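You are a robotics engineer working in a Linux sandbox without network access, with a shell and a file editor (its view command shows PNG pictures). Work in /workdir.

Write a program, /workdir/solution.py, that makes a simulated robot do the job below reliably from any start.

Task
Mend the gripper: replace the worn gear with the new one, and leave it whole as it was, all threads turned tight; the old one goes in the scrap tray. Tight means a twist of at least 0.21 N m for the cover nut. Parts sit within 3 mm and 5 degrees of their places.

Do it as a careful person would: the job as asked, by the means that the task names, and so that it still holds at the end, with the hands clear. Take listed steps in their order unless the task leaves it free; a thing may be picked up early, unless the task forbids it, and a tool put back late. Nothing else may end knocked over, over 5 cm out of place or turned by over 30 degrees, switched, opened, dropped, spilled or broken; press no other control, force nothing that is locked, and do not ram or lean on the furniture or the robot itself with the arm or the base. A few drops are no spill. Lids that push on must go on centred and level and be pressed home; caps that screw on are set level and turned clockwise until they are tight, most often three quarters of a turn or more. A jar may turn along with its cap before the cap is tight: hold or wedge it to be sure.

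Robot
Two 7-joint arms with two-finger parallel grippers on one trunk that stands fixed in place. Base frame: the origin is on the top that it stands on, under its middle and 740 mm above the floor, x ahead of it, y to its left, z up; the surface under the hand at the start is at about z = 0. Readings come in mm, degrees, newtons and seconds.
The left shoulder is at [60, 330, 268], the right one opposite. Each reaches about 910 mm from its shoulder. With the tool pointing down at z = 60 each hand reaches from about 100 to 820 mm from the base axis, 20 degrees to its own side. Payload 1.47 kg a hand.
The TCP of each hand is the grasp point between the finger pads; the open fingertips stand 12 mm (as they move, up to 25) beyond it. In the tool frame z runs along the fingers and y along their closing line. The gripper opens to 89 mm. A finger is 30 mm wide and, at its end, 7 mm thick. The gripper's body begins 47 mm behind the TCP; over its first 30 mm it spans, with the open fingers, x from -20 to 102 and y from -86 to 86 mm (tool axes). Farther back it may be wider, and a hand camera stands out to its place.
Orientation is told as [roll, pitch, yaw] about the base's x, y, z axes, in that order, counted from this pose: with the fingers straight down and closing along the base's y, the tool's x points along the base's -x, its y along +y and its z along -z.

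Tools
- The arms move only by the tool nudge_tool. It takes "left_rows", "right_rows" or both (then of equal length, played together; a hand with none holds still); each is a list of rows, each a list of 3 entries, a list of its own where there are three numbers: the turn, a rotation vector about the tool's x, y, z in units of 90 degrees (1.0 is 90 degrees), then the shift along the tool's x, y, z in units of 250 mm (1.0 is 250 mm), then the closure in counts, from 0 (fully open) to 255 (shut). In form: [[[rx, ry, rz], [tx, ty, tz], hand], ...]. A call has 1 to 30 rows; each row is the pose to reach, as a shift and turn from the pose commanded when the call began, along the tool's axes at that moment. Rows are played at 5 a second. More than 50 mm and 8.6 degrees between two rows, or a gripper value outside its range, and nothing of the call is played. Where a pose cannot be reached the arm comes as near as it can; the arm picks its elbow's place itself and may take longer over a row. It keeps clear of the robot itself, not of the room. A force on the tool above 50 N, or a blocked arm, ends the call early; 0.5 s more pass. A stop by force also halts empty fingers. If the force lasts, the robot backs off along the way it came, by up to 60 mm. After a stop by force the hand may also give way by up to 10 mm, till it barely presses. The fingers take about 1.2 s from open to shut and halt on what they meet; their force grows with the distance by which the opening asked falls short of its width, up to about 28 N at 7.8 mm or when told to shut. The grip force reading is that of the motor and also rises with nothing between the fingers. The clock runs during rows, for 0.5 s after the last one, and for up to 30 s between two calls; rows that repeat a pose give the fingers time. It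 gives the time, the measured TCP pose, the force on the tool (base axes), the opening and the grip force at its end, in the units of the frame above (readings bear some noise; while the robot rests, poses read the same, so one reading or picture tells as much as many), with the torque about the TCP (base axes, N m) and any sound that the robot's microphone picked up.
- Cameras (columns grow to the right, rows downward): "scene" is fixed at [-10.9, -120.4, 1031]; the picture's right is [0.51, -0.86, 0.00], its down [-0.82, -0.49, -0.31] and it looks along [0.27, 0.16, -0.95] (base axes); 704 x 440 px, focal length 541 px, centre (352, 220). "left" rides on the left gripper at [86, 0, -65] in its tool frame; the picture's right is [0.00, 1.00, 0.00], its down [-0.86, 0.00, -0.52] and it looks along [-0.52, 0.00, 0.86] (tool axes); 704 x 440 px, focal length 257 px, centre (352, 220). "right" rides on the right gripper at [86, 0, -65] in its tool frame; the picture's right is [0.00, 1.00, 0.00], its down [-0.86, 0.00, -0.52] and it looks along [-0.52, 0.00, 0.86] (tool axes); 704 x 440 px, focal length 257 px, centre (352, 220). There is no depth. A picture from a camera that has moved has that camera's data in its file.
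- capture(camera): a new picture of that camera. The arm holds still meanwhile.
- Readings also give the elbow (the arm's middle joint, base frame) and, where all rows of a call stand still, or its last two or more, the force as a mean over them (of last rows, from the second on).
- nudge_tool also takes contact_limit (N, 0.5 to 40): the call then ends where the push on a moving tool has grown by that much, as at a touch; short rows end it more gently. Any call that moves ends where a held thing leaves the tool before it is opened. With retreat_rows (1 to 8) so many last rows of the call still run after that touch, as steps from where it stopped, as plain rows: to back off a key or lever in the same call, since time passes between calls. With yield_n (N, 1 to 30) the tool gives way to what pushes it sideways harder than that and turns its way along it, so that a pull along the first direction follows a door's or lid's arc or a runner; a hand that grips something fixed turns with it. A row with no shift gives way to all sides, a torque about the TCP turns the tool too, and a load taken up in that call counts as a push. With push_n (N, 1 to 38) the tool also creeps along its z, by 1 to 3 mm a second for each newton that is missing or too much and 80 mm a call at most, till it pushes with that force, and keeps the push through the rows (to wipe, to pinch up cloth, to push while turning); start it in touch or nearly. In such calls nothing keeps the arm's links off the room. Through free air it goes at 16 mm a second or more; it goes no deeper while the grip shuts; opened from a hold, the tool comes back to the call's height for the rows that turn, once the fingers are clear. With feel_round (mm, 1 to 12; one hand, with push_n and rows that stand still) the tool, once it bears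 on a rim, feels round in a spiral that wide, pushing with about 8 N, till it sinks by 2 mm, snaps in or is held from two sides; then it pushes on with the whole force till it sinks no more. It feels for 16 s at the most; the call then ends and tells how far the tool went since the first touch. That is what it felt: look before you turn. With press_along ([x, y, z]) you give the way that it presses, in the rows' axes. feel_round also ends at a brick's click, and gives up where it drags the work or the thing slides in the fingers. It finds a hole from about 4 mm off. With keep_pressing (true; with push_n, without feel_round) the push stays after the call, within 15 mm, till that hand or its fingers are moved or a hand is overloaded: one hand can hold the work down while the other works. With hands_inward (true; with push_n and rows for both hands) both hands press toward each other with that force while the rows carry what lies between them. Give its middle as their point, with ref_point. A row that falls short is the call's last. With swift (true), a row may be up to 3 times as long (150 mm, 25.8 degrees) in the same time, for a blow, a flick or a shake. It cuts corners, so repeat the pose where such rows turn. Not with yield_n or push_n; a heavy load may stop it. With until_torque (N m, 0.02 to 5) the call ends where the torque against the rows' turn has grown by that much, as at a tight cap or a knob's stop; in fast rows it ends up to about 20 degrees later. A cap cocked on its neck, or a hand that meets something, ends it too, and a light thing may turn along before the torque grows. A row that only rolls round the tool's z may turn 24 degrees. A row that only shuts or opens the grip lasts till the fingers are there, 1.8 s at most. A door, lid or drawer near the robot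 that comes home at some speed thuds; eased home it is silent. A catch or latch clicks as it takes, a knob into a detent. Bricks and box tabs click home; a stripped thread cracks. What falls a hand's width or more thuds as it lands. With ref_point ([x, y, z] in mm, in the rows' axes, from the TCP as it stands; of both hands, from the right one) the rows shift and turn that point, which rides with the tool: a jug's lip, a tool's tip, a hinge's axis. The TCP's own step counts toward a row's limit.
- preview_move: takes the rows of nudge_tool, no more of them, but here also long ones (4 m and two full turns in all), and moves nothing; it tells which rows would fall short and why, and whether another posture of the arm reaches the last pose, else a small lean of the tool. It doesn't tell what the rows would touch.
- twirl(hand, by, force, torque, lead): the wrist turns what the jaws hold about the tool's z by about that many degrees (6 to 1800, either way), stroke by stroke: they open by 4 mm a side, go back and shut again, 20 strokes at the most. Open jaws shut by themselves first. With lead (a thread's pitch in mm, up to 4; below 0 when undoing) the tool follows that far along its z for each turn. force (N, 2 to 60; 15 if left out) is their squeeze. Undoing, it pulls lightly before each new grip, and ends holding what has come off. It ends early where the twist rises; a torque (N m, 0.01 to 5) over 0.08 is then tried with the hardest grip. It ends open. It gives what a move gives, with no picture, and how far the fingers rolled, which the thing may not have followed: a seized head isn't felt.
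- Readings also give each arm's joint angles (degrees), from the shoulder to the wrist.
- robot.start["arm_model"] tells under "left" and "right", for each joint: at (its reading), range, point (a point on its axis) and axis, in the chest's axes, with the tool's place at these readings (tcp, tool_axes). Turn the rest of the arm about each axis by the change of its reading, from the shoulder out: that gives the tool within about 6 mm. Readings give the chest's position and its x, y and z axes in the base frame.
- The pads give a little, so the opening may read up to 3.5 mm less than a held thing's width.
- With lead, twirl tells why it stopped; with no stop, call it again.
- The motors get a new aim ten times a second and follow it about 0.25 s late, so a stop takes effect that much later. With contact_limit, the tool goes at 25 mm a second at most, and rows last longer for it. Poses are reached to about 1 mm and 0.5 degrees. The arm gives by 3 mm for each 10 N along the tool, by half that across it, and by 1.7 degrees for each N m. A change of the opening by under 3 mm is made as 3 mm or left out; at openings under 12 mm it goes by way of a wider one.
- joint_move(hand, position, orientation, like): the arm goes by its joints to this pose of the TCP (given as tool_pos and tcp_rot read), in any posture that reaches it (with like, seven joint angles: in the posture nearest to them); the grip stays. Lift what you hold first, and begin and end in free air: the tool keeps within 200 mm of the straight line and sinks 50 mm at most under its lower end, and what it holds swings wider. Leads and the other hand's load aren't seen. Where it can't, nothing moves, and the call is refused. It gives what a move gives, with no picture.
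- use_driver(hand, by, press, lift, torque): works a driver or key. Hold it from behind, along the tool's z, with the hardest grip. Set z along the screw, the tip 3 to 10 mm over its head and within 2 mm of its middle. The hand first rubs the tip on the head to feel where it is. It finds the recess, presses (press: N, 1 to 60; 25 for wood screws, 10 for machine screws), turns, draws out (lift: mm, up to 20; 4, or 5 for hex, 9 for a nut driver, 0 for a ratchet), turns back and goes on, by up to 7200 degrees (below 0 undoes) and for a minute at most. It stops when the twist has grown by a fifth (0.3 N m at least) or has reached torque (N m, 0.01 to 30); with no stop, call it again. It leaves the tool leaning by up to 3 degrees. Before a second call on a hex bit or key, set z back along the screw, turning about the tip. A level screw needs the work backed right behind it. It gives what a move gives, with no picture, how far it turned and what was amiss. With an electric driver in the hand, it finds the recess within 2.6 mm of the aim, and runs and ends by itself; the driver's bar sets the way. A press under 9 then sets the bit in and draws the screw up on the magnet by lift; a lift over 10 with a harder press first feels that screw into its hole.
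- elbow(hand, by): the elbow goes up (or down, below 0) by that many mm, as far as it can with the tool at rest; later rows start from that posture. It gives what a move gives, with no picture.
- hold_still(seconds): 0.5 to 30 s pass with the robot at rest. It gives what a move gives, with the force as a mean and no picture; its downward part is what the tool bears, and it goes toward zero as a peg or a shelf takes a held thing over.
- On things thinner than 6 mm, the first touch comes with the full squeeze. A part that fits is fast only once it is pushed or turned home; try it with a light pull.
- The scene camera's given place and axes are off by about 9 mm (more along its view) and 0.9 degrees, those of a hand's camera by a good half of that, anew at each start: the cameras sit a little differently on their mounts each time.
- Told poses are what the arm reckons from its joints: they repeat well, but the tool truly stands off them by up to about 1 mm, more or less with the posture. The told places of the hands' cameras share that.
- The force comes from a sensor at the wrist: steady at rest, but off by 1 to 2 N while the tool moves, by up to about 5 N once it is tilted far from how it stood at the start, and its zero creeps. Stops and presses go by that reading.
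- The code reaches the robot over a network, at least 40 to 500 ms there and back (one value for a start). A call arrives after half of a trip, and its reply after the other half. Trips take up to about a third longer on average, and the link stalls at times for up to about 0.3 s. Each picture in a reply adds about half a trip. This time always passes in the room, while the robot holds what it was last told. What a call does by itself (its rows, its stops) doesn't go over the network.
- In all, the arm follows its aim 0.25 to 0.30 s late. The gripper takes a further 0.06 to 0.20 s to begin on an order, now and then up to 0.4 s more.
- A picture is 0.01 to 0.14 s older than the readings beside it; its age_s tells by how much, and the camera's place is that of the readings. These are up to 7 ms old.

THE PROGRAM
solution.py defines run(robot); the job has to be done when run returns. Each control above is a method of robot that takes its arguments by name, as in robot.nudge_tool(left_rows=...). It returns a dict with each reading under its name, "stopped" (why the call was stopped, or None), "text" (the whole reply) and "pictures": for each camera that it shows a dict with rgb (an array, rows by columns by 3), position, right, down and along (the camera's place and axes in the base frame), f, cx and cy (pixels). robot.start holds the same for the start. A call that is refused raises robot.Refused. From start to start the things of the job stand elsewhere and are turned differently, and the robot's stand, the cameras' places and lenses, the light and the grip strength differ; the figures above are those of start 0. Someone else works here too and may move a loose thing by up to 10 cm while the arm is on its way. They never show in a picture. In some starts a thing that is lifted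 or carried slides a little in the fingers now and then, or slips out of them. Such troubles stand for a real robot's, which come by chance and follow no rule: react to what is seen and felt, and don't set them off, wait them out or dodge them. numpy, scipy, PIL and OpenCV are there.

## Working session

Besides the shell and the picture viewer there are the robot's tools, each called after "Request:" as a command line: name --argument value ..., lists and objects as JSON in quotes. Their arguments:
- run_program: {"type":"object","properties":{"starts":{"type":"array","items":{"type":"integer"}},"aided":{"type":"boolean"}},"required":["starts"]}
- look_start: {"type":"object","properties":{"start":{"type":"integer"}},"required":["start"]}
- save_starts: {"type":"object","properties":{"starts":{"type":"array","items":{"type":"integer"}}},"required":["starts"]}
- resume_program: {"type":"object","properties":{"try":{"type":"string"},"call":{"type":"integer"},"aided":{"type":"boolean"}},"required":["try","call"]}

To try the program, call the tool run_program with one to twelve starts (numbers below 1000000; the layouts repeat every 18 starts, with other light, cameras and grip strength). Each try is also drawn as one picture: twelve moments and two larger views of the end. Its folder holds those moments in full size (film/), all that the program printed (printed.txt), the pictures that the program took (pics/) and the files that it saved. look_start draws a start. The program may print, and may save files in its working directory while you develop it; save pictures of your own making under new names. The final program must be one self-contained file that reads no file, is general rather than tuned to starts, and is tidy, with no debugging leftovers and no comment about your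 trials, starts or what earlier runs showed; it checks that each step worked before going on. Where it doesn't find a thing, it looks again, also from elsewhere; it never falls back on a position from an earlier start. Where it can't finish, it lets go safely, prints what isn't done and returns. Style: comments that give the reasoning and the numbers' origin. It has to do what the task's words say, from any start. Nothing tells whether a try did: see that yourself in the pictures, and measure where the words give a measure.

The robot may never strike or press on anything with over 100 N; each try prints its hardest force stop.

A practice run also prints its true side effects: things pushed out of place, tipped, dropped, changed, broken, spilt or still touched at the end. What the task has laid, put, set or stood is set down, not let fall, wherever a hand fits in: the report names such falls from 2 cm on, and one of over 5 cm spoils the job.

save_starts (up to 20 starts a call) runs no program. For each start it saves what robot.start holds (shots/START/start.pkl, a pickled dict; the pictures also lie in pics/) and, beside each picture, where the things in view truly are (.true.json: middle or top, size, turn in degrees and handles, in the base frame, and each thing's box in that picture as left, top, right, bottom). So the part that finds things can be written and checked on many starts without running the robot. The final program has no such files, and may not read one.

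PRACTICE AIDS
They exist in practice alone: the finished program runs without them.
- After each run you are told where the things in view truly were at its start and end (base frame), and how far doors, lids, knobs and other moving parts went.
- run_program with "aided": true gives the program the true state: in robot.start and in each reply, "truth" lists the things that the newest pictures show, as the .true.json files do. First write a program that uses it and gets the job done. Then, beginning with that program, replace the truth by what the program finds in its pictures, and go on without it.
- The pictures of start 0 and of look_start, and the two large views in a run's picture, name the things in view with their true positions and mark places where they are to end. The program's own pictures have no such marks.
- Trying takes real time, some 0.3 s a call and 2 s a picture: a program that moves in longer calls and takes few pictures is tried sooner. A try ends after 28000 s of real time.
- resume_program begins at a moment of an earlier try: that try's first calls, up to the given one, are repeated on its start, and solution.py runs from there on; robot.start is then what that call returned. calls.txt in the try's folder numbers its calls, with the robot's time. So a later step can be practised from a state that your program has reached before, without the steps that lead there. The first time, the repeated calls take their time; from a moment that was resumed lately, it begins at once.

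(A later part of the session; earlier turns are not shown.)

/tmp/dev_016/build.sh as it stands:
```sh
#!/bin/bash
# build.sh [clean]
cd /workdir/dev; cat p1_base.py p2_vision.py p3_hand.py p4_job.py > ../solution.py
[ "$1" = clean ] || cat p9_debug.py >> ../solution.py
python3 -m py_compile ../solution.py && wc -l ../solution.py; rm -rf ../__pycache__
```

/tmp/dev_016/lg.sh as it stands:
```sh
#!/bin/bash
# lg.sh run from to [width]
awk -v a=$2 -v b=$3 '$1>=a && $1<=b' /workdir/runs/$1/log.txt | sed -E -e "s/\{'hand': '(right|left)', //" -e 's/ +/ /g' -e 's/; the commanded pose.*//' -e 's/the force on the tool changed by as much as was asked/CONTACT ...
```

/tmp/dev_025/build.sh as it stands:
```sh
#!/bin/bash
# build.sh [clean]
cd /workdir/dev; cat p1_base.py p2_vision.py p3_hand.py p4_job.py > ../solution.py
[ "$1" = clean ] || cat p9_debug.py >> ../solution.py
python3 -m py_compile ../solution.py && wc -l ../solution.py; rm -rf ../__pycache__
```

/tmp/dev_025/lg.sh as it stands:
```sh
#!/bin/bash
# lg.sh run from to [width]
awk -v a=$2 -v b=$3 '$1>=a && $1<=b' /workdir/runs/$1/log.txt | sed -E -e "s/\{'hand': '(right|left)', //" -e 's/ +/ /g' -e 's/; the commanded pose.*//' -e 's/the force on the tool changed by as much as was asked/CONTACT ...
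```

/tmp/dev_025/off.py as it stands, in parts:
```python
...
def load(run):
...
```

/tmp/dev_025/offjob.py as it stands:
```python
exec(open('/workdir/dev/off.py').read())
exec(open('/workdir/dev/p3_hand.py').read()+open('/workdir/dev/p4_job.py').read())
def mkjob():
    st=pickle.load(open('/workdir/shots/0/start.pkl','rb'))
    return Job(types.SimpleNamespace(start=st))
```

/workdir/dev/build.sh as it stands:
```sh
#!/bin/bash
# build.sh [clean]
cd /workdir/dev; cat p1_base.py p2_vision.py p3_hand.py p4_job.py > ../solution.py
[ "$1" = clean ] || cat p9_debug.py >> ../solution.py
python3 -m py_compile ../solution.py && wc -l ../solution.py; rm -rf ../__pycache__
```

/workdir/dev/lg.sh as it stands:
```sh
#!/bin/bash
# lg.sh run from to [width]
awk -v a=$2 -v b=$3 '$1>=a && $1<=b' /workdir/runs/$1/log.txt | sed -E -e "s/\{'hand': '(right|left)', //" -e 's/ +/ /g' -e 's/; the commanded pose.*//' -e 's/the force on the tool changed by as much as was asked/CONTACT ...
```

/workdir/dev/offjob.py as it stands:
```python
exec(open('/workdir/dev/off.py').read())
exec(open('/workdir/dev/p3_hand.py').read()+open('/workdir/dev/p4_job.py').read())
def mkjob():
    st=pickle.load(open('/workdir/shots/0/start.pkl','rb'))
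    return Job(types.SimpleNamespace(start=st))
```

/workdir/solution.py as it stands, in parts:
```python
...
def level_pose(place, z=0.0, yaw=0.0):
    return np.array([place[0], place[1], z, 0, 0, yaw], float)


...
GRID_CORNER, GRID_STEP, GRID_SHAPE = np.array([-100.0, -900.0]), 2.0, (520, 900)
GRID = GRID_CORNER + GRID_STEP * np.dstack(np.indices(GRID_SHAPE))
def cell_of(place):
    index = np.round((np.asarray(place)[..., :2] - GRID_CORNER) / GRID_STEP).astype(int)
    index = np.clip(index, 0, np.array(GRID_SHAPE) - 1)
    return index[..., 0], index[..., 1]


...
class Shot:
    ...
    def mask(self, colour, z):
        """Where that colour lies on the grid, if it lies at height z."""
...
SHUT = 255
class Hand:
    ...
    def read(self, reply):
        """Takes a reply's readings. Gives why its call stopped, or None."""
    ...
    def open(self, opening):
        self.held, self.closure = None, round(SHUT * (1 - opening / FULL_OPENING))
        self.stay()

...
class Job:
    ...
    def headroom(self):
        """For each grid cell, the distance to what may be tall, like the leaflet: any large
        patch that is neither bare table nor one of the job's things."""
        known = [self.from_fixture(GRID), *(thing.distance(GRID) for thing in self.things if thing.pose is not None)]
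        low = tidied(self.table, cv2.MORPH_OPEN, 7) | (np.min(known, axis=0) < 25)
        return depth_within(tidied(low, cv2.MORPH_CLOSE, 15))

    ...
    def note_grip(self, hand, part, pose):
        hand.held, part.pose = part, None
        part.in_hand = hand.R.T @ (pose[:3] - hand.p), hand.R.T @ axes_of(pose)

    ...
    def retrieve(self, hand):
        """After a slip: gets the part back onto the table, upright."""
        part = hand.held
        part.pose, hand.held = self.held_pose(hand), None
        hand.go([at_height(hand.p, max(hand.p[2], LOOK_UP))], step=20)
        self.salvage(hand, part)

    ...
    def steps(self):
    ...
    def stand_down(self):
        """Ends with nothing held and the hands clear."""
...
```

```bash
cd /workdir && python3 dev/sum.py 037; echo; for r in runs/037_*; do echo -n "$r: "; grep -A1 "> approach" $r/log.txt | grep -c "3[78][0-9]\.[0-9]\] \[" ; done | tr '\n' ' '; echo; dev/lg.sh 037_start85 72 112 170 | grep -v " fit (" | head -70
```

```text
037_start85 g 28.6 -870 -910 -550H -910 -910 -370H 1050 1050 82T 0T 1080 1080 11T 21T
      24:bring_near 137:retrieve 139:hunt
037_start88 g 28.7 -870 -910 -550H -910 -900 -360H 1050 1060 81T 11T 1080 1080 32T 11T
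      29:bring_near 47:retrieve 49:hunt
037_start89 g 28.4 -870 -880 -560H -870 -870 -600H 1050 1050 81T 0T 1060 1060 120 31T 58T
      25:bring_near
037_start90 g 28.6 -870 -910 -550H -910 -900 -360H 1050 1060 63T 1T 1080 1080 1T 11T
      25:bring_near
037_start91 g 28.4 -870 -870 -600H -870 -870 -600 1060 1060 81T 17T 1060 1060 62T 1T
      23:bring_near 69:pull_off
037_start92 g 22.4 -880 -880 -560H -870 -870 -581 1050 1050 81T 120 11T 1060 1060 120 1T 1T
      23:bring_near 40:grip=False 42:bring_near 82:pull_off 138:insert=False 175:sits_in_hand=False 175:insert=False
037_start93 g 28.4 -870 -880 -560H -870 -870 -600 1070 1050 62T 1T 867 1056 237 10T 10T
      23:bring_near 69:pull_off 138:grip=False
037_start94 g 21.6 -870 -880 -560H -870 -870 -500H 1050 1050 81T 81T 1060 1060 120 1T 1T
      25:bring_near 72:retrieve 74:hunt 82:hunt 123:find=False 123:bring_near 147:grip=False 149:find=False 149:bring_near
037_start95 g 27.5 -870 -880 -560H -910 -910 -370H 1090 900 170 47T 21T 870 1060 230 10T 10T
      22:bring_near 157:grip=False
037_start96 g 28.6 -880 -920 -380H -870 -870 -600 1050 1050 80T 10T 1060 1060 80T 16T
      25:bring_near 72:pull_off 162:grip=False
037_start97 g 28.6 -870 -880 -560H -870 -870 -588H 1050 1050 80T 107T 1060 1060 40T 10T
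      25:bring_near 182:sits_in_hand=False 182:insert=False 196:sits_in_hand=False 196:insert=False
037_start98 g 28.4 -880 -920 -380H -910 -910 -520H 1050 1050 81T 15T 1060 1060 81T 17T
      101:grip=False

runs/037_start85: 0 runs/037_start88: 0 runs/037_start89: 0 runs/037_start90: 0 runs/037_start91: 0 runs/037_start92: 0 runs/037_start93: 0 runs/037_start94: 0 runs/037_start95: 0 runs/037_start96: 0 runs/037_start97: 0 runs/037_start98: 0 
 72 486.4 . nudge r 5r p [224.8, 231.7, 88.6] [-0.1, 0.0, -106.4] w 41.6 g 0.1 F [0.0, -0.9, 0.6] Tz 0.01 e 488 q [55, 33, 22, 98, -15, 52, 9] 
 73 510.0 . twirl r 0r 'by': -520.0, 'force': 40, 'lead': -1.0} p [224.8, 231.3, 95.0] [-0.2, 0.0, 83.7] w 26.8 g 27.8 F [0.2, -0.8, 0.0] Tz 0.0 e 453 q [30, 45, 56, 96, 
 73 510.0 > put_aside (right) 
 73 510.0 > lift_out (right) 
 74 512.3 . nudge r 7r {'contact_limit': 15} p [224.9, 231.5, 112.8] [-0.2, 0.0, 83.7] w 26.8 g 27.8 F [0.2, -0.7, 0.0] Tz 0.01 e 459 q [30, 44, 57, 95, -41, 64, -165] 
 74 512.3 > lay_down (right,0.00) 
 74 512.3 > free_spot (second nut,right,0.00) 
 74 512.3 < free_spot [186. -26. 0. 0. 0. -0.]
 74 512.3 > carry (right,[186. -26. 0. 0. 0. -0.],367.49,0.00) 
 75 517.5 . nudge r 18r p [186.1, -26.4, 66.7] [-0.2, 0.0, 7.6] w 26.8 g 27.7 F [0.6, -0.9, -0.2] Tz 0.01 e 554 q [7, -18, 65, 156, 28, 35, -141] 
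 75 517.5 > lower (right,0) 
 76 519.7 . nudge r 6r {'contact_limit': 5} p [186.1, -26.3, 41.9] [-0.2, 0.1, 7.6] w 26.8 g 27.7 F [0.7, -0.9, -0.3] Tz 0.01 e 559 q [-2, -10, 73, 157, 21, 28, -135] 
 77 522.4 . nudge r 11r {'contact_limit': 3.5} p [186.4, -26.5, 28.9] [-0.2, 0.1, 7.6] w 26.8 g 27.9 F [0.4, -1.4, 1.2] Tz 0.0 e 561 q [-12, -4, 81, 158, 9, 23, -126] sto
 77 522.4 < lower 0.70
 77 522.4 > let_go (right,second nut) 
 78 524.1 . nudge r 2r p [186.3, -26.6, 28.8] [-0.2, 0.1, 7.6] w 46.8 g 0.1 F [0.3, -0.9, 0.2] Tz 0.02 e 561 q [-12, -3, 81, 158, 9, 23, -126] 
 79 526.1 . nudge r 6r p [185.2, -26.2, 115.3] [-0.1, 0.0, 7.6] w 46.8 g 0.1 F [0.1, -1.1, 0.4] Tz 0.0 e 540 q [13, -28, 56, 153, 31, 48, -144] 
 79 526.1 > take_off (cover) 
 79 526.1 > take_hold (cover) 
 79 526.1 > grip (right,cover,251.79) 
 79 526.1 > reach_for (right,cover,251.79,0.00) 
 80 527.8 . nudge r 2r p [185.2, -26.2, 115.2] [-0.2, 0.0, 7.6] w 56.0 g 0.2 F [0.3, -0.9, 0.6] Tz 0.0 e 540 q [13, -28, 56, 153, 31, 48, -144] 
 81 532.3 . nudge r 18r p [225.1, 169.9, 115.3] [0.0, 0.0, -108.2] w 56.0 g 0.0 F [0.5, -1.1, 0.7] Tz 0.01 e 468 q [-48, -44, 108, 110, 48, 64, -31] 
 82 534.8 . nudge r 8r {'contact_limit': 8} p [224.7, 170.2, 81.7] [0.0, 0.0, -108.1] w 56.0 g 0.1 F [0.7, -1.0, 0.9] Tz 0.01 e 456 q [-50, -46, 112, 111, 51, 60, -33] 
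 82 534.8 < reach_for True
 83 536.7 . nudge r 2r p [224.7, 170.2, 81.9] [0.0, 0.0, -108.1] w 36.0 g 27.8 F [1.1, -0.6, 1.2] Tz 0.03 e 456 q [-50, -46, 112, 111, 51, 60, -33] 
 83 536.7 < grip True
 83 536.7 > put_aside (right) 
 83 536.7 > lift_out (right) 
 84 540.1 . nudge r 13r {'contact_limit': 15} p [225.1, 170.1, 115.9] [0.0, 0.0, -108.1] w 36.0 g 27.8 F [0.5, -1.1, -1.3] Tz 0.0 e 468 q [-48, -44, 108, 110, 47, 64, -31
 84 540.1 > lay_down (right,0.00) 
 84 540.1 > free_spot (cover,right,0.00) 
 84 540.1 < free_spot [354. -72. 0. 0. 0. 0.]
 84 540.1 > carry (right,[354. -72. 0. 0. 0. 0.],-108.10,0.00) 
 85 545.4 . nudge r 18r p [353.1, -72.6, 69.4] [-0.1, 0.0, -108.1] w 36.0 g 28.0 F [0.6, -1.1, -1.1] Tz 0.01 e 518 q [-52, -30, 95, 142, 45, 45, -64] 
 85 545.4 > lower (right,0) 
 86 547.4 . nudge r 6r {'contact_limit': 5} p [353.0, -72.4, 46.3] [0.0, 0.0, -108.1] w 36.0 g 27.9 F [0.5, -1.1, -1.0] Tz 0.01 e 514 q [-58, -31, 102, 142, 49, 42, -66] 
 87 549.7 . nudge r 11r {'contact_limit': 3.5} p [353.8, -72.0, 36.6] [0.0, 0.0, -108.1] w 36.0 g 27.5 F [-0.2, -1.2, 0.4] Tz 0.0 e 511 q [-61, -31, 106, 142, 50, 41, -67
 87 549.7 < lower 4.71
 87 549.7 > let_go (right,cover) 
 88 551.4 . nudge r 2r p [353.8, -72.1, 36.6] [0.0, 0.0, -108.1] w 56.4 g 0.1 F [0.2, -1.2, 0.6] Tz 0.02 e 511 q [-61, -31, 106, 142, 50, 41, -67] 
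 89 553.3 . nudge r 5r p [352.8, -72.6, 115.0] [0.0, 0.1, -108.1] w 56.4 g 0.0 F [0.4, -1.0, 0.5] Tz 0.01 e 524 q [-41, -31, 81, 140, 40, 52, -60] 
 89 553.3 > scrap_worn_gear () 
 89 553.3 > take_hold (worn gear) 
 89 553.3 > grip (right,worn gear,251.79) 
 89 553.3 > reach_for (right,worn gear,251.79,0.00) 
 90 554.9 . nudge r 2r p [352.8, -72.6, 114.8] [0.0, 0.0, -108.1] w 38.4 g 0.0 F [0.4, -1.0, 0.5] Tz 0.0 e 524 q [-41, -31, 81, 140, 40, 52, -60] 
 91 557.6 . nudge r 9r p [225.6, 170.6, 115.4] [0.0, 0.0, -108.1] w 38.4 g 0.2 F [0.4, -1.0, 0.5] Tz 0.0 e 469 q [-48, -44, 108, 110, 47, 63, -31] 
 92 560.3 . nudge r 9r {'contact_limit': 8} p [225.6, 170.2, 76.1] [0.0, 0.0, -108.6] w 38.4 g 0.0 F [0.3, -1.0, 0.7] Tz 0.0 e 455 q [-51, -46, 113, 111, 51, 59, -33] 
 92 560.3 < reach_for True
 93 562.1 . nudge r 2r p [225.3, 170.4, 76.4] [-0.1, 0.0, -108.6] w 17.9 g 27.5 F [-0.2, -0.7, 1.1] Tz 0.0 e 455 q [-51, -46, 113, 111, 51, 59, -33] 
 93 562.1 < grip True
 93 562.1 > lift_out (right) 
 94 566.2 . nudge r 16r {'contact_limit': 15} p [225.4, 169.9, 121.4] [-0.1, 0.0, -108.6] w 17.9 g 28.1 F [0.5, -1.0, 0.3] Tz 0.01 e 471 q [-48, -43, 108, 110, 46, 64, -3
 94 566.2 > carry (right,[ 188.93 -214.56 0. 0. 0. -0.3 ],221.86,14.39) 
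 95 572.1 . nudge r 24r p [196.3, -208.0, 73.4] [0.0, -14.2, -137.8] w 17.9 g 27.9 F [0.7, -1.2, 0.5] Tz -0.04 e 470 q [-9, -52, 60, 169, 44, 69, -35] 
 95 572.1 > find (right,scrap tray) 
 95 572.1 > approach (right,[ 188.93 -214.56 75. ],221.86,14.39) 
 96 573.9 . nudge r 2r p [189.9, -214.2, 74.7] [-0.1, -14.3, -138.0] w 17.9 g 28.0 F [0.9, -1.0, 0.1] Tz -0.06 e 496 q [1, -46, 49, 171, 35, 65, -28] 
 97 573.9 > spot (shot97,scrap tray,False) 
 97 573.9 < spot [ 184.71 -216.96 0. 0. 0. 0.12]
 97 573.9 < find True
 97 573.9 > carry (right,[ 184.71 -216.96 0. 0. 0. 0.12],222.21,15.49) 
 98 576.0 . nudge r 2r p [192.3, -209.5, 73.5] [0.0, -15.4, -138.0] w 17.9 g 27.5 F [0.8, -0.7, 0.2] Tz -0.05 e 504 q [0, -44, 51, 170, 34, 64, -27] 
 98 576.0 > lower (right,4.00) 
 99 578.0 . nudge r 5r {'contact_limit': 5} p [192.4, -209.7, 53.9] [0.0, -15.4, -138.0] w 17.9 g 28.1 F [0.9, -1.2, 0.2] Tz -0.06 e 519 q [-1, -38, 53, 171, 35, 57, -26]
 100 580.1 . nudge r 11r {'contact_limit': 3.5} p [192.5, -209.7, 44.8] [0.0, -15.4, -138.0] w 17.9 g 28.3 F [0.7, -1.2, 0.4] Tz -0.06 e 534 q [2, -32, 49, 172, 31, 52, -
 100 580.1 < lower 4.89
 100 580.1 > let_go (right,worn gear) 
 101 581.8 . nudge r 2r p [192.5, -209.7, 44.9] [0.0, -15.4, -138.0] w 38.0 g 0.0 F [0.7, -1.1, 0.5] Tz -0.05 e 534 q [2, -32, 49, 172, 31, 52, -23] 
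```

View /workdir/runs/037_start90/film.png

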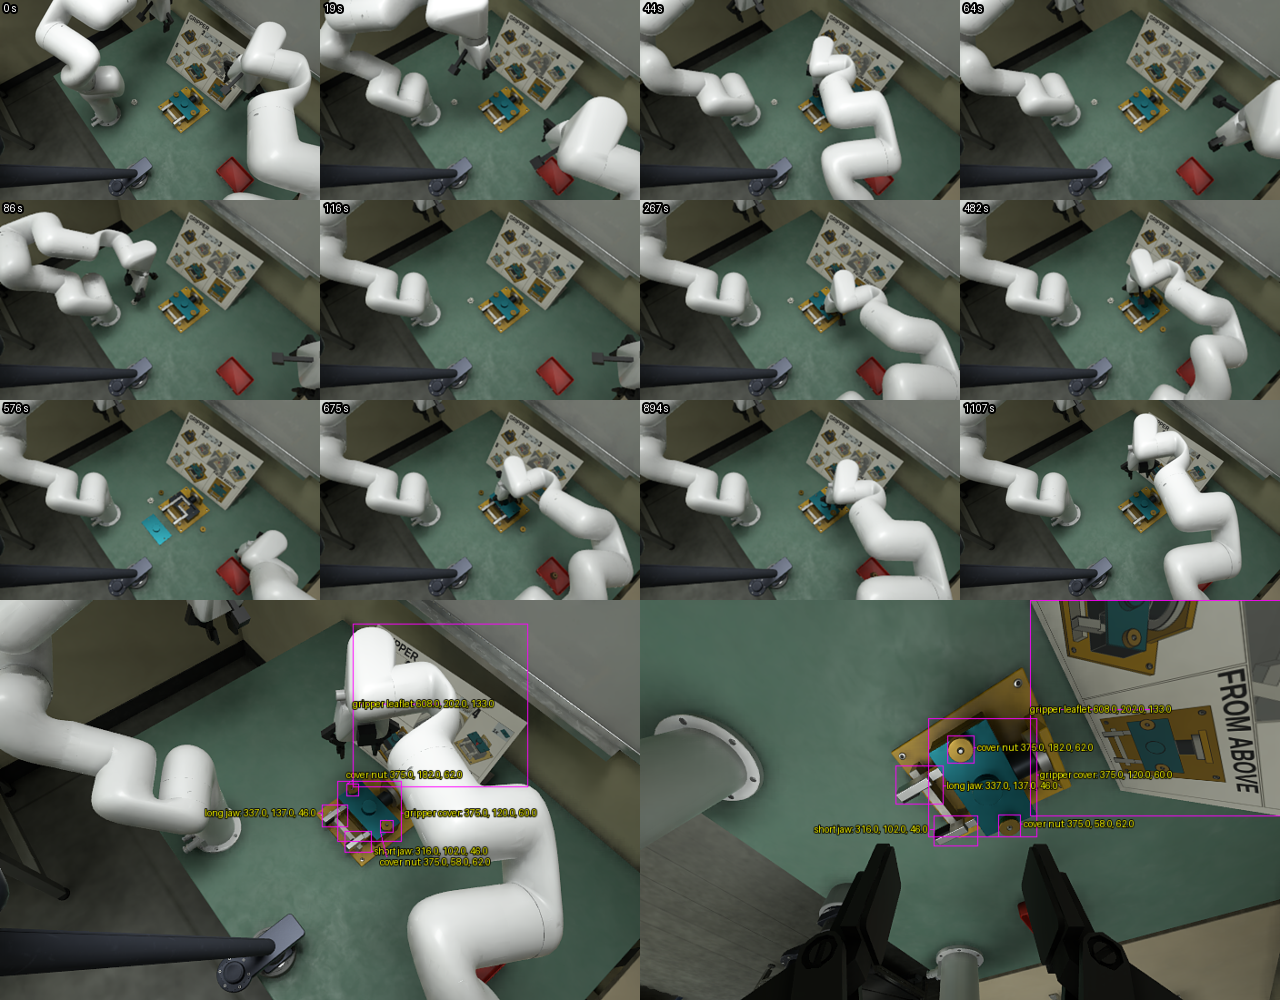

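```bash
cd /workdir && sed -n 70,80p runs/036_start85/calls.txt | cut -c1-150; cat dev/exp_edge.py | head -40; ls shots | tr '\n' ' '
```

```text
70 479.9 s twirl
71 485.8 s nudge_tool
72 487.7 s nudge_tool
73 511.1 s twirl
74 513.3 s nudge_tool
75 515.7 s nudge_tool
76 517.0 s nudge_tool
77 519.5 s nudge_tool
78 521.1 s nudge_tool
79 527.0 s nudge_tool
80 530.5 s nudge_tool

# ---- experiment: let nuts fall from carrying height at the fixture's edge, then recover
def _steps(self):
    rng = np.random.default_rng(int(self.hands[0].p[0] * 10))
    def trial(part, sign):
        def go():
            hand = self.main
            try:
                try:
                    self.pick(part)
                    spot = level_pose(self.fixture[:3] + rot_z(self.fixture[5]) @ (rng.uniform(-15, 25), sign * rng.uniform(68, 112), 0))
                    self.carry(hand, spot, hand.facing(spot) + rng.uniform(-60, 60))
                    hand.closure = round(SHUT * (1 - (part.width + 8) / FULL_OPENING)); hand.stay()
                    _log("DROP", part.name, spot)
                except Dropped:
                    _log("DROP", part.name, np.zeros(6))
                self.retrieve(hand)
                _log("RESULT ok")
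            except GiveUp as e:
                _log("RESULT fail", e)
                if hand.held: self.put_aside(hand)
                part.lost = True
        return ("trial", lambda: None if getattr(part, "lost", 0) else go())
    n1, n2 = self.nuts
    return [("s", self.survey), ("u", partial(self.unscrew, n1))] + [trial(n1, -1)] * 6 + [("p", lambda: None if getattr(n1, "lost", 0) else self.screw_on(n1))]
Job.steps = _steps
0 1 10 11 12 13 14 15 16 17 2 3 4 5 6 7 8 9 
```

Request:
save_starts --starts '[85]'

```text
shots/85: start.pkl, pics/000_scene.true.json, pics/000_right.true.json, pics/000_left.true.json
```

```bash
cd /workdir && cat > /tmp/mkstate.py <<'E'
exec(open('/workdir/dev/offjob.py').read())
S=load('036_start85')
table=np.zeros(GRID_SHAPE,bool); tints={}; mounts={}
for s in S:
    c=s.r['ctx']
    if s.r['tint'] is not None: tints[s.r['side']]=s.r['tint']
    mounts[s.r['side']]=s.r['mount']
for s in S:
    c=s.r['ctx']
    if c[-1] in('survey','calibrate','find'):
        s.hand.table_tint=tints[s.r['side']]; table|=s.mask('table',0)
last=S[-1].r
pickle.dump(dict(table=table,tints=tints,mounts=mounts,fixture=last['fixture'],poses=last['poses']),open('/workdir/dev/state85.pkl','wb'))
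print(last['poses'],mounts)
job=mkjob(); job.table=table; job.fixture=last['fixture']
for t in job.things: t.pose=last['poses'][t.name]
h=job.headroom()
place=np.array([248.,138,170])
sights=np.min([h[cell_of(GRID+sh*(place[:2]-GRID))] for sh in np.arange(0,1,.05)],axis=0)
im=np.dstack([table*120,(h>22)*120,(sights>22)*255]).astype(np.uint8)
cv2.imwrite('/tmp/m.png',im[::-1,::-1])
print(h[cell_of(np.array([586,40.]))],sights[cell_of(np.array([586,40.]))])
E
python3 /tmp/mkstate.py; cat > dev/exp_85.py <<'E'

# ---- experiment: carry on from a recorded slip
def _run(robot):
    now = robot.start
    st = pickle.load(open("/workdir/dev/state85.pkl", "rb"))
    robot.start = pickle.load(open("/workdir/shots/85/start.pkl", "rb"))
    job = Job(robot)
    job.helper, job.main = job.hands
    for h in job.hands:
        h.read(now); h.aim_p, h.aim_R = h.p, h.R
        h.mount, h.table_tint = st["mounts"][h.side], st["tints"][h.side]
    job.table, job.fixture, job.first_phase = st["table"], st["fixture"], 0.0
    for t in job.things: t.pose = st["poses"][t.name]
    hand, nut = job.main, job.nuts[1]
    hand.closure = SHUT
    job.note_grip(hand, nut, level_pose(hand.p, hand.p[2] - nut.grip_height))
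    try:
        job.retrieve(hand)
        for name, step in job.steps()[4:]: step()
    except GiveUp as e: print("Stopped", e)
    job.stand_down()
E
dev/build.sh && cat dev/exp_85.py >> solution.py
```

```text
{'scrap tray': array([ 189.37, -213.9 ,    0.  ,    0.  ,    0.  ,   -0.4 ]), 'cover': array([224.59, 170.08,  50.03,   0.  ,   0.  ,   0.14]), 'worn gear': array([224.59, 170.08,  39.03,   0.  ,   0.  ,   0.14]), 'new gear': array([224.25,  29.65,   0.  ,   0.  ,   0.  , -36.66]), 'first nut': array([276.4 , -13.64,   0.  ,   0.  ,   0.  , -99.1 ]), 'second nut': array([248.63, 138.46,  84.3 ,   0.32,  -0.26, -18.6 ])} {'left': array([ 7.65,  1.52, -1.73, -0.44,  0.43,  0.13]), 'right': array([ 5.3 ,  2.75,  0.2 ,  0.13,  0.32, -0.08])}
37.950394 -32.756596
1481 ../solution.py
```

View /tmp/m.png

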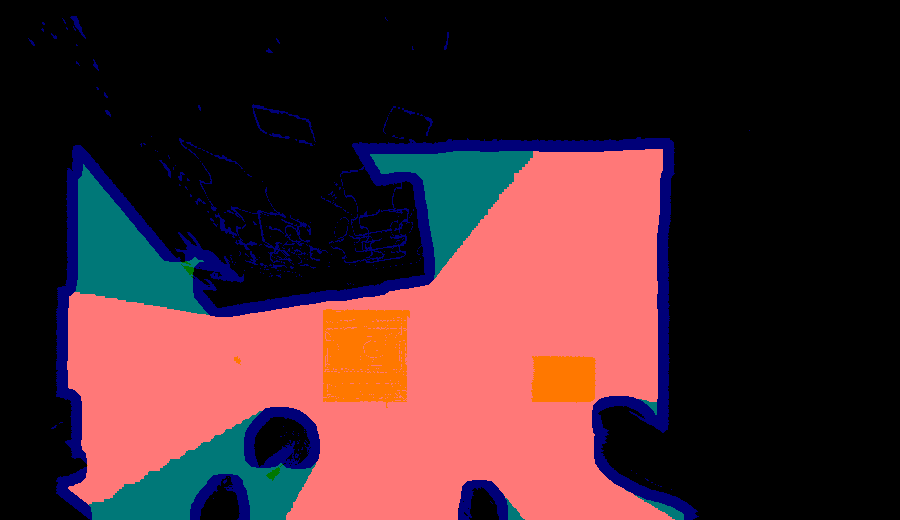

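Request:
resume_program --try "036_start85" --call 75

```text
start 85: the program ran to its end; ended at 1362 s after 204 calls; force stops 0; side effects: none; picture: runs/039_start85/film.png
truly, at the start (base frame, mm): short jaw middle [166.0, 153.0, 46.0], turned -90.0 degrees; long jaw middle [186.0, 187.0, 46.0], turned -90.0 degrees; new gear middle [218.0, 417.0, 11.0], turned 174.0 degrees; gripper cover middle [225.0, 170.0, 60.0], turned -90.0 degrees; cover nut middle [225.0, 232.0, 63.0], turned -90.0 degrees; cover nut middle [225.0, 108.0, 63.0], turned -90.0 degrees; grip scrap top [185.0, -210.0, 4.0], turned -90.0 degrees; gripper leaflet middle [440.0, 273.0, 133.0], turned -81.0 degrees
truly, at the end (base frame, mm): short jaw middle [166.0, 153.0, 46.0], turned -90.0 degrees; long jaw middle [186.0, 187.0, 46.0], turned -90.0 degrees; new gear middle [225.0, 170.0, 50.0], turned 89.0 degrees; gripper cover middle [225.0, 169.0, 60.0], turned -90.0 degrees; cover nut middle [225.0, 232.0, 62.0], turned 46.0 degrees; cover nut middle [225.0, 108.0, 62.0], turned -2.0 degrees; worn gear middle [187.0, -215.0, 15.0], turned -102.0 degrees; grip scrap top [185.0, -210.0, 4.0], turned -90.0 degrees; gripper leaflet middle [440.0, 273.0, 133.0], turned -81.0 degrees
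calls 204 t 1361.4
```

```bash
cd /workdir && dev/build.sh; grep -E "> (hunt|tip_up|grip|salvage)|< (hunt|grip)|stop@" runs/039_start85/log.txt | sed 's/  */ /g' | cut -c1-140 | head -24; echo; dev/lg.sh 037_start97 174 212 190 | grep -v " > \| nudge" ; echo; dev/lg.sh 037_start92 128 139 200 | grep -v " > "; dev/lg.sh 037_start92 168 176 200 | grep -v " > "
```

```text
1481 ../solution.py
 1 517.0 > salvage (right,second nut) 
 2 519.5 > hunt (right,second nut) 
 10 538.5 < hunt [ 257.85 213.81 70.87 66.8 -166.14 0. ]
 11 542.0 > hunt (right,second nut) 
 17 554.9 < hunt [257.93 213.93 71.32 36.11 174.56 0. ]
 17 554.9 > tip_up (right,second nut) 
 17 554.9 > grip (right,second nut,250.01,20) 
 21 567.4 < grip True
 28 588.5 > hunt (right,second nut) 
 36 606.7 < hunt [412.32 -85.24 18.83 145.58 40.45 0. ]
 36 606.7 > tip_up (right,second nut) 
 36 606.7 > grip (right,second nut,105.53,20) 
 43 629.7 < grip False
 44 631.8 > hunt (right,second nut) 
 51 644.3 < hunt [420.75 -98.04 13.75 -68.94 -57.85 0. ]
 51 644.3 > tip_up (right,second nut) 
 51 644.3 > grip (right,second nut,310.00,20) 
 55 658.2 < grip True
 62 675.5 > hunt (right,second nut) 
 70 693.7 < hunt [416.12 -95.17 0.02 1.83 1.67 0. ]
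 70 693.7 > grip (right,cover,251.79) 
 74 705.4 < grip True
 80 722.3 > grip (right,worn gear,251.79) 
 84 732.5 < grip True

 175 907.5 fit (shot175) ['NUT'] [343.88 259.42 0. 0. 0. 90. ] d [1.88 1.42 0. 0. 0. 0. ] sup 1.00 
 175 907.5 < spot [343.88 259.42 0. 0. 0. 90. ]
 175 907.5 < find True
 178 914.6 < reach_for True
 179 916.3 < grip True
 182 920.7 fit (shot182) ['NUT'] [274.8 180.31 82.9 0.22 -0.22 107.8 ] d [-0.58 -1.44 -0.7 0.1 -0.5 0. ] sup 0.42 
 182 920.7 < sits_in_hand False
 182 920.7 < insert False
 182 920.7 < free_spot [274. 260. 0. 0. 0. 107.8]
 185 928.6 < lower -0.10
 189 933.5 fit (shot189) ['NUT'] [274.24 262.07 0. 0. 0. 90. ] d [0.24 2.07 0. 0. 0. 0. ] sup 0.90 
 189 933.5 < spot [274.24 262.07 0. 0. 0. 90. ]
 189 933.5 < find True
 192 940.6 < reach_for True
 193 942.3 < grip True
 196 946.3 fit (shot196) ['NUT'] [275.16 179.68 83.88 1.09 0.34 87.2 ] d [-1.2 -1.86 0.18 1.23 0.18 0. ] sup 0.49 
 196 946.3 < sits_in_hand False
 196 946.3 < insert False
 196 946.3 < free_spot [274. 260. 0. 0. 0. 87.2]
 199 954.3 < lower -0.20
 203 959.2 fit (shot203) ['NUT'] [274.27 260.11 0. 0. 0. 90. ] d [0.27 2.11 0. 0. 0. 0. ] sup 0.93 
 203 959.2 < spot [274.27 260.11 0. 0. 0. 90. ]
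 203 959.2 < find True
 206 966.4 < reach_for True
 207 968.1 < grip True
 210 972.2 fit (shot210) ['NUT'] [274.58 179.13 82.91 1. -0.48 86.8 ] d [-0.72 -2.18 -0.59 0.92 -0.67 0. ] sup 0.51 
 210 972.2 < sits_in_hand True
 210 972.2 fit (shot210) ['PLATE'] [275.62 117.94 0.1 0. 0. 359.88] d [-0.2 -1.82 0. 0. 0. 0.01] sup 0.88 

 128 639.0 . nudge r 2r p [274.6, 259.0, 115.5] [0.1, 0.3, -110.0] w 38.1 g 0.1 F [0.7, 0.7, 0.0] Tz 0.01 e 462 q [-88, -40, 150, 84, 22, 61, -12] 
 129 643.0 . nudge r 17r {'contact_limit': 8} p [273.7, 259.5, 36.5] [0.1, 0.3, -110.0] w 38.1 g 0.0 F [0.9, 0.7, 0.0] Tz 0.01 e 433 q [-88, -47, 151, 86, 26, 53, -15] 
 129 643.0 < reach_for True
 130 644.6 . nudge r 2r p [273.6, 259.5, 36.6] [0.1, 0.3, -110.0] w 17.7 g 21.9 F [0.8, 0.8, 0.1] Tz 0.01 e 433 q [-88, -47, 151, 86, 26, 53, -15] 
 130 644.6 < grip True
 131 646.3 . nudge r 4r p [273.6, 259.1, 74.7] [-0.3, -0.1, -110.1] w 17.7 g 22.0 F [0.8, 0.5, -0.2] Tz 0.0 e 448 q [-89, -44, 151, 85, 24, 57, -14] 
 132 649.1 . nudge r 11r p [274.6, 120.2, 119.9] [-0.1, -0.4, -129.1] w 17.7 g 22.3 F [1.0, 0.6, -0.3] Tz 0.0 e 535 q [-75, -18, 137, 118, 16, 50, 2] 
 133 649.1 fit (shot133) ['GEAR'] [273.4 119.79 83.32 0.61 0.26 87.75] d [-0.89 -0.12 0.01 1.02 -0.34 -2.23] sup 0.52 
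 133 649.1 < sits_in_hand True
 133 649.1 fit (shot133) ['PLATE'] [274.65 119.6 0.02 0. 0. -0.02] d [-0.23 -0.23 0. 0. 0. 0.06] sup 0.97 
 134 651.4 . nudge r 7r {'contact_limit': 5} p [275.0, 119.4, 103.6] [-0.3, 0.1, -129.6] w 17.7 g 21.8 F [0.8, 0.5, -0.2] Tz 0.01 e 532 q [-77, -19, 140, 120, 17, 46, 2] 
 135 652.4 . nudge r 2r {'contact_limit': 5} p [274.7, 119.2, 101.1] [-0.3, 0.1, -129.6] w 17.7 g 22.1 F [1.0, 0.7, -0.2] Tz 0.01 e 531 q [-77, -19, 140, 120, 18, 46, 1] 
 136 653.4 . nudge r 2r {'contact_limit': 5} p [274.7, 119.7, 97.8] [0.2, 0.3, -129.1] w 17.7 g 22.4 F [0.6, 0.6, -0.1] Tz 0.0 e 530 q [-77, -20, 140, 120, 18, 46, 1] 
 137 655.8 . nudge r 15r {'contact_limit': 3.5} p [274.7, 120.0, 84.4] [0.2, 0.3, -129.1] w 17.7 g 21.6 F [0.7, 0.6, 0.4] Tz 0.0 e 526 q [-77, -22, 140, 121, 19, 44, 0] stop@9: CONTACT
 137 655.8 < lower 8.78
 138 663.4 . nudge r 2r {'push_n': 6, 'feel_round': 3} p [275.0, 119.1, 84.7] [-0.4, 0.6, -129.2] w 17.1 g 21.9 F [0.9, 1.1, 0.2] Tz 0.0 e 526 q [-76, -22, 139, 121, 21, 44, -1] the right tool went si
 138 663.4 < insert False
 139 666.6 . nudge r 13r {'contact_limit': 15} p [275.2, 119.0, 120.6] [-0.4, 0.6, -129.1] w 17.1 g 22.0 F [0.7, 0.6, -0.3] Tz 0.0 e 536 q [-73, -17, 136, 120, 17, 48, 2] 
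 139 666.6 < free_spot [274. 260. 0. 0. 0. 89.98]
 168 719.0 . nudge r 2r p [273.4, -95.0, 114.9] [0.0, -0.1, -131.9] w 56.4 g 0.2 F [0.8, 0.7, -0.2] Tz 0.0 e 556 q [18, -22, 31, 156, 16, 44, -13] 
 169 720.0 . nudge r 2r p [273.4, -95.0, 114.9] [0.0, -0.1, -131.9] w 56.4 g 0.1 F [0.9, 0.6, -0.1] Tz 0.0 e 556 q [18, -22, 31, 156, 16, 44, -13] 
 170 724.2 . nudge r 18r {'contact_limit': 8} p [273.6, -94.5, 32.2] [0.0, -0.1, -131.8] w 56.4 g 0.0 F [0.9, 0.7, 0.0] Tz 0.0 e 563 q [13, -4, 36, 160, 6, 23, -4] 
 170 724.2 < reach_for True
 171 725.9 . nudge r 2r p [273.6, -94.6, 32.2] [0.1, -0.1, -131.8] w 35.6 g 22.0 F [0.8, 0.5, 0.1] Tz -0.01 e 563 q [13, -4, 36, 160, 6, 23, -4] 
 171 725.9 < grip True
 172 727.5 . nudge r 4r p [273.9, -94.7, 70.1] [0.1, 0.1, -131.9] w 35.6 g 22.1 F [1.1, 0.4, -1.9] Tz -0.01 e 563 q [16, -13, 34, 159, 14, 33, -10] 
 173 731.0 . nudge r 14r p [274.1, -94.0, 70.4] [0.0, 0.0, 137.6] w 36.0 g 21.4 F [0.9, 0.9, -2.0] Tz 0.0 e 558 q [1, -17, 51, 158, 23, 35, 73] 
 174 734.6 . nudge r 15r p [274.7, 119.8, 116.0] [-0.1, 0.1, 137.7] w 36.0 g 22.1 F [0.9, 0.7, -2.0] Tz 0.0 e 525 q [11, 24, 57, 119, -26, 51, 125] 
 175 734.6 fit (shot175) ['COVER'] [274.83 119.87 79.46 0.07 -0.31 3.72] d [ 0.07 0.05 -4.34 0.05 -0.03 3.91] sup 0.82 
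 175 734.6 < sits_in_hand False
 175 734.6 < insert False
 175 734.6 < free_spot [278. 276. 0. 0. 0. 89.92]
 176 739.0 . nudge r 14r p [278.3, 275.7, 116.7] [-0.1, 0.4, -136.3] w 36.0 g 22.1 F [0.6, 0.6, -2.3] Tz 0.0 e 414 q [35, 54, 56, 76, -46, 72, 49] 
```

```bash
cd /workdir && grep -E " fit \(|< (sits|insert)|feel_round" runs/037_start97/log.txt | sed 's/  */ /g' | awk '{k=$1" "$5; if(k!=p || $5 !~ /WHOLE|PLATE/) print; p=k}' | cut -c1-170 | tail -52; dev/lg.sh 037_start97 210 217 230 | grep -v " > "
```

```text
 94 591.2 fit (shot94) ['TRAY'] [ 234.94 -268.31 0. 0. 0. 179.9 ] d [ 4.94 -2.31 0. 0. 0. -0.1 ] sup 0.31 
 96 593.0 fit (shot96) ['TRAY'] [ 234.65 -260.51 0. 0. 0. -0.01] d [ 4.65 2.49 0. 0. 0. -0.01] sup 0.80 
 104 605.2 fit (shot104) ['TRAY'] [ 235.29 -260.48 0. 0. 0. -0.17] d [ 3.29 2.52 0. 0. 0. -0.17] sup 0.83 
 108 611.8 fit (shot108) ['JAW'] [275.12 75.76 0.1 0. 0. 359.87] d [-0.61 -0. 0. 0. 0. 0. ] sup 0.93 
 108 611.8 fit (shot108) ['JAW'] [275.47 163.63 0.1 0. 0. 359.87] d [-0.45 -0.13 0. 0. 0. 0. ] sup 1.00 
 110 617.9 fit (shot110) ['GEAR'] [275.9 259.48 0. 0. 0. 83.9 ] d [0.1 0.58 0. 0. 0. 1.03] sup 0.80 
 117 631.8 fit (shot117) ['GEAR'] [275.79 120.05 84.35 0.51 0.25 89.21] d [ 0.15 0.21 0.75 0.6 0.23 -0.39] sup 0.55 
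 117 631.8 < sits_in_hand True
 117 631.8 fit (shot117) ['PLATE'] [275.91 119.66 0.1 0. 0. 359.9 ] d [ 0.08 -0.1 0. 0. 0. 0.03] sup 0.97 
 121 640.0 < insert True
 126 645.3 fit (shot126) ['GEAR'] [275.76 120.03 39.21 0. 0. 359.76] d [-0.06 0.27 0.11 0. 0. -0.11] sup 0.83 
 126 645.3 fit (shot126) ['GEAR'] [276. 119.81 43.52 0. 0. 365.32] d [ 0.18 0.05 -0.57 0. 0. 0.45] sup 0.27 
 126 645.3 fit (shot126) ['GEAR'] [275.63 119.89 47.93 0. 0. 365.84] d [-0.19 0.13 -1.16 0. 0. 0.97] sup 0.27 
 126 645.3 < sits_home True
 129 652.4 fit (shot129) ['JAW'] [275.25 75.72 0.1 0. 0. 359.87] d [-0.48 -0.04 0. 0. 0. 0. ] sup 1.00 
 129 652.4 fit (shot129) ['JAW'] [275.56 163.78 0.1 0. 0. 359.87] d [-0.37 0.02 0. 0. 0. 0. ] sup 1.00 
 131 657.4 fit (shot131) ['COVER'] [195.58 -69.86 0. 0. 0. 0.14] d [-0.42 1.14 0. 0. 0. 0.14] sup 0.83 
 138 671.6 fit (shot138) ['COVER'] [276.27 120.35 83.95 -0.47 0.15 0.36] d [-0.04 0.13 0.95 -0.12 -0.22 0.12] sup 0.82 
 138 671.6 < sits_in_hand True
 138 671.6 fit (shot138) ['PLATE'] [275.82 119.56 0.1 0. 0. 359.85] d [-0. -0.2 0. 0. 0. -0.02] sup 0.40 
 142 679.1 < insert True
 147 685.1 fit (shot147) ['COVER'] [276.19 119.98 49.68 0. 0. 359.81] d [ 0.36 0.22 -0.42 0. 0. -0.06] sup 0.80 
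 147 685.1 fit (shot147) ['COVER'] [276.2 119.97 49.75 0. 0. 359.81] d [ 0.37 0.21 -5.35 0. 0. -0.06] sup 0.82 
 147 685.1 fit (shot147) ['COVER'] [275.67 119.78 58.9 0. 0. 359.81] d [-0.16 0.02 -1.2 0. 0. -0.06] sup 0.42 
 147 685.1 < sits_home True
 149 687.5 fit (shot149) ['NUT'] [274.67 -20.56 0. 0. 0. 90. ] d [0.67 1.44 0. 0. 0. 0. ] sup 0.95 
 156 700.5 fit (shot156) ['NUT'] [275.22 56.39 83.71 -1.39 -0.25 95.8 ] d [-0.71 -1.31 -0.39 -1.27 -0.66 0. ] sup 0.58 
 156 700.5 < sits_in_hand True
 156 700.5 fit (shot156) ['PLATE'] [275.86 119.62 0.1 0. 0. 359.91] d [ 0.03 -0.14 0. 0. 0. 0.04] sup 1.00 
 160 706.7 < insert True
 173 904.5 fit (shot173) ['NUT'] [275.95 57.81 54.8 0. 0. 359.87] d [ 0.27 0.05 -0.29 0. 0. 0. ] sup 0.82 
 173 904.5 fit (shot173) ['NUT'] [276.03 57.96 55.13 0. 0. 359.87] d [ 0.34 0.2 -4.96 0. 0. 0. ] sup 0.80 
 173 904.5 fit (shot173) ['NUT'] [275.67 57.75 65.51 0. 0. 359.87] d [-0.02 -0.01 0.42 0. 0. 0. ] sup 0.05 
 173 904.5 < sits_home True
 175 907.5 fit (shot175) ['NUT'] [343.88 259.42 0. 0. 0. 90. ] d [1.88 1.42 0. 0. 0. 0. ] sup 1.00 
 182 920.7 fit (shot182) ['NUT'] [274.8 180.31 82.9 0.22 -0.22 107.8 ] d [-0.58 -1.44 -0.7 0.1 -0.5 0. ] sup 0.42 
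 182 920.7 < sits_in_hand False
 182 920.7 < insert False
 189 933.5 fit (shot189) ['NUT'] [274.24 262.07 0. 0. 0. 90. ] d [0.24 2.07 0. 0. 0. 0. ] sup 0.90 
 196 946.3 fit (shot196) ['NUT'] [275.16 179.68 83.88 1.09 0.34 87.2 ] d [-1.2 -1.86 0.18 1.23 0.18 0. ] sup 0.49 
 196 946.3 < sits_in_hand False
 196 946.3 < insert False
 203 959.2 fit (shot203) ['NUT'] [274.27 260.11 0. 0. 0. 90. ] d [0.27 2.11 0. 0. 0. 0. ] sup 0.93 
 210 972.2 fit (shot210) ['NUT'] [274.58 179.13 82.91 1. -0.48 86.8 ] d [-0.72 -2.18 -0.59 0.92 -0.67 0. ] sup 0.51 
 210 972.2 < sits_in_hand True
 210 972.2 fit (shot210) ['PLATE'] [275.62 117.94 0.1 0. 0. 359.88] d [-0.2 -1.82 0. 0. 0. 0.01] sup 0.88 
 215 987.0 . nudge r 2r {'push_n': 6, 'feel_round': 3} p [275.9, 182.3, 86.9] [0.3, 0.6, -113.0] w 26.8 g 27.7 F [1.2, 1.0, 0.5] Tz 0.05 e 504 q [43, 28, 27, 107, -17, 48
 215 987.0 < insert True
 228 1167.1 fit (shot228) ['NUT'] [276.07 181.87 55.05 0. 0. 359.87] d [ 0.11 0.11 -0.05 0. 0. 0. ] sup 0.70 
 228 1167.1 fit (shot228) ['NUT'] [276.13 182.03 55.35 0. 0. 359.87] d [ 0.16 0.26 -4.75 0. 0. 0. ] sup 0.70 
 228 1167.1 fit (shot228) ['NUT'] [275.87 181.76 66.08 0. 0. 359.87] d [-0.1 0. 0.99 0. 0. 0. ] sup 0.07 
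 228 1167.1 < sits_home True
 210 972.2 fit (shot210) ['NUT'] [274.58 179.13 82.91 1. -0.48 86.8 ] d [-0.72 -2.18 -0.59 0.92 -0.67 0. ] sup 0.51 
 210 972.2 < sits_in_hand True
 210 972.2 fit (shot210) ['PLATE'] [275.62 117.94 0.1 0. 0. 359.88] d [-0.2 -1.82 0. 0. 0. 0.01] sup 0.88 
 211 973.7 . nudge r 3r {'contact_limit': 5} p [275.4, 180.2, 106.3] [0.0, 0.0, -113.0] w 27.6 g 27.6 F [1.0, 0.3, -0.8] Tz 0.03 e 509 q [42, 27, 28, 106, -16, 51, 11] 
 212 974.8 . nudge r 2r {'contact_limit': 5} p [275.5, 180.3, 104.2] [0.0, 0.0, -113.0] w 27.6 g 28.4 F [1.0, 0.3, -0.9] Tz 0.03 e 509 q [42, 27, 28, 106, -16, 51, 11] 
 213 975.9 . nudge r 2r {'contact_limit': 5} p [275.8, 180.5, 101.4] [0.0, 0.0, -113.0] w 27.6 g 28.2 F [1.0, 0.3, -1.0] Tz 0.03 e 508 q [42, 27, 28, 106, -16, 51, 11] 
 214 977.8 . nudge r 10r {'contact_limit': 3.5} p [275.8, 180.9, 93.3] [-0.1, 0.2, -113.0] w 27.6 g 28.0 F [0.7, 1.9, -1.3] Tz 0.04 e 506 q [42, 28, 28, 107, -16, 49, 11] stop@6: CONTACT
 214 977.8 < lower 4.50
 215 987.0 . nudge r 2r {'push_n': 6, 'feel_round': 3} p [275.9, 182.3, 86.9] [0.3, 0.6, -113.0] w 26.8 g 27.7 F [1.2, 1.0, 0.5] Tz 0.05 e 504 q [43, 28, 27, 107, -17, 48, 12] the right tool went since the first touch: [0.3, 1.1, 
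 215 987.0 < insert True
 216 1054.0 . twirl r 0r 'by': 1800.0, 'force': 30, 'lead': 1.0, 'torque': 0.26} p [275.8, 182.0, 83.5] [-0.3, -0.3, 86.7] w 40.8 g 0.2 F [0.9, 0.3, -0.2] Tz 0.04 e 508 q [70, 26, -2, 107, 1, 46, 160] fingers rolled: 1060.0 | stro
 217 1059.5 . nudge r 24r p [275.7, 181.6, 86.3] [-0.1, 0.3, -112.9] w 40.8 g 0.1 F [0.8, 0.1, -0.3] Tz 0.03 e 504 q [44, 28, 26, 107, -16, 48, 10] 
```

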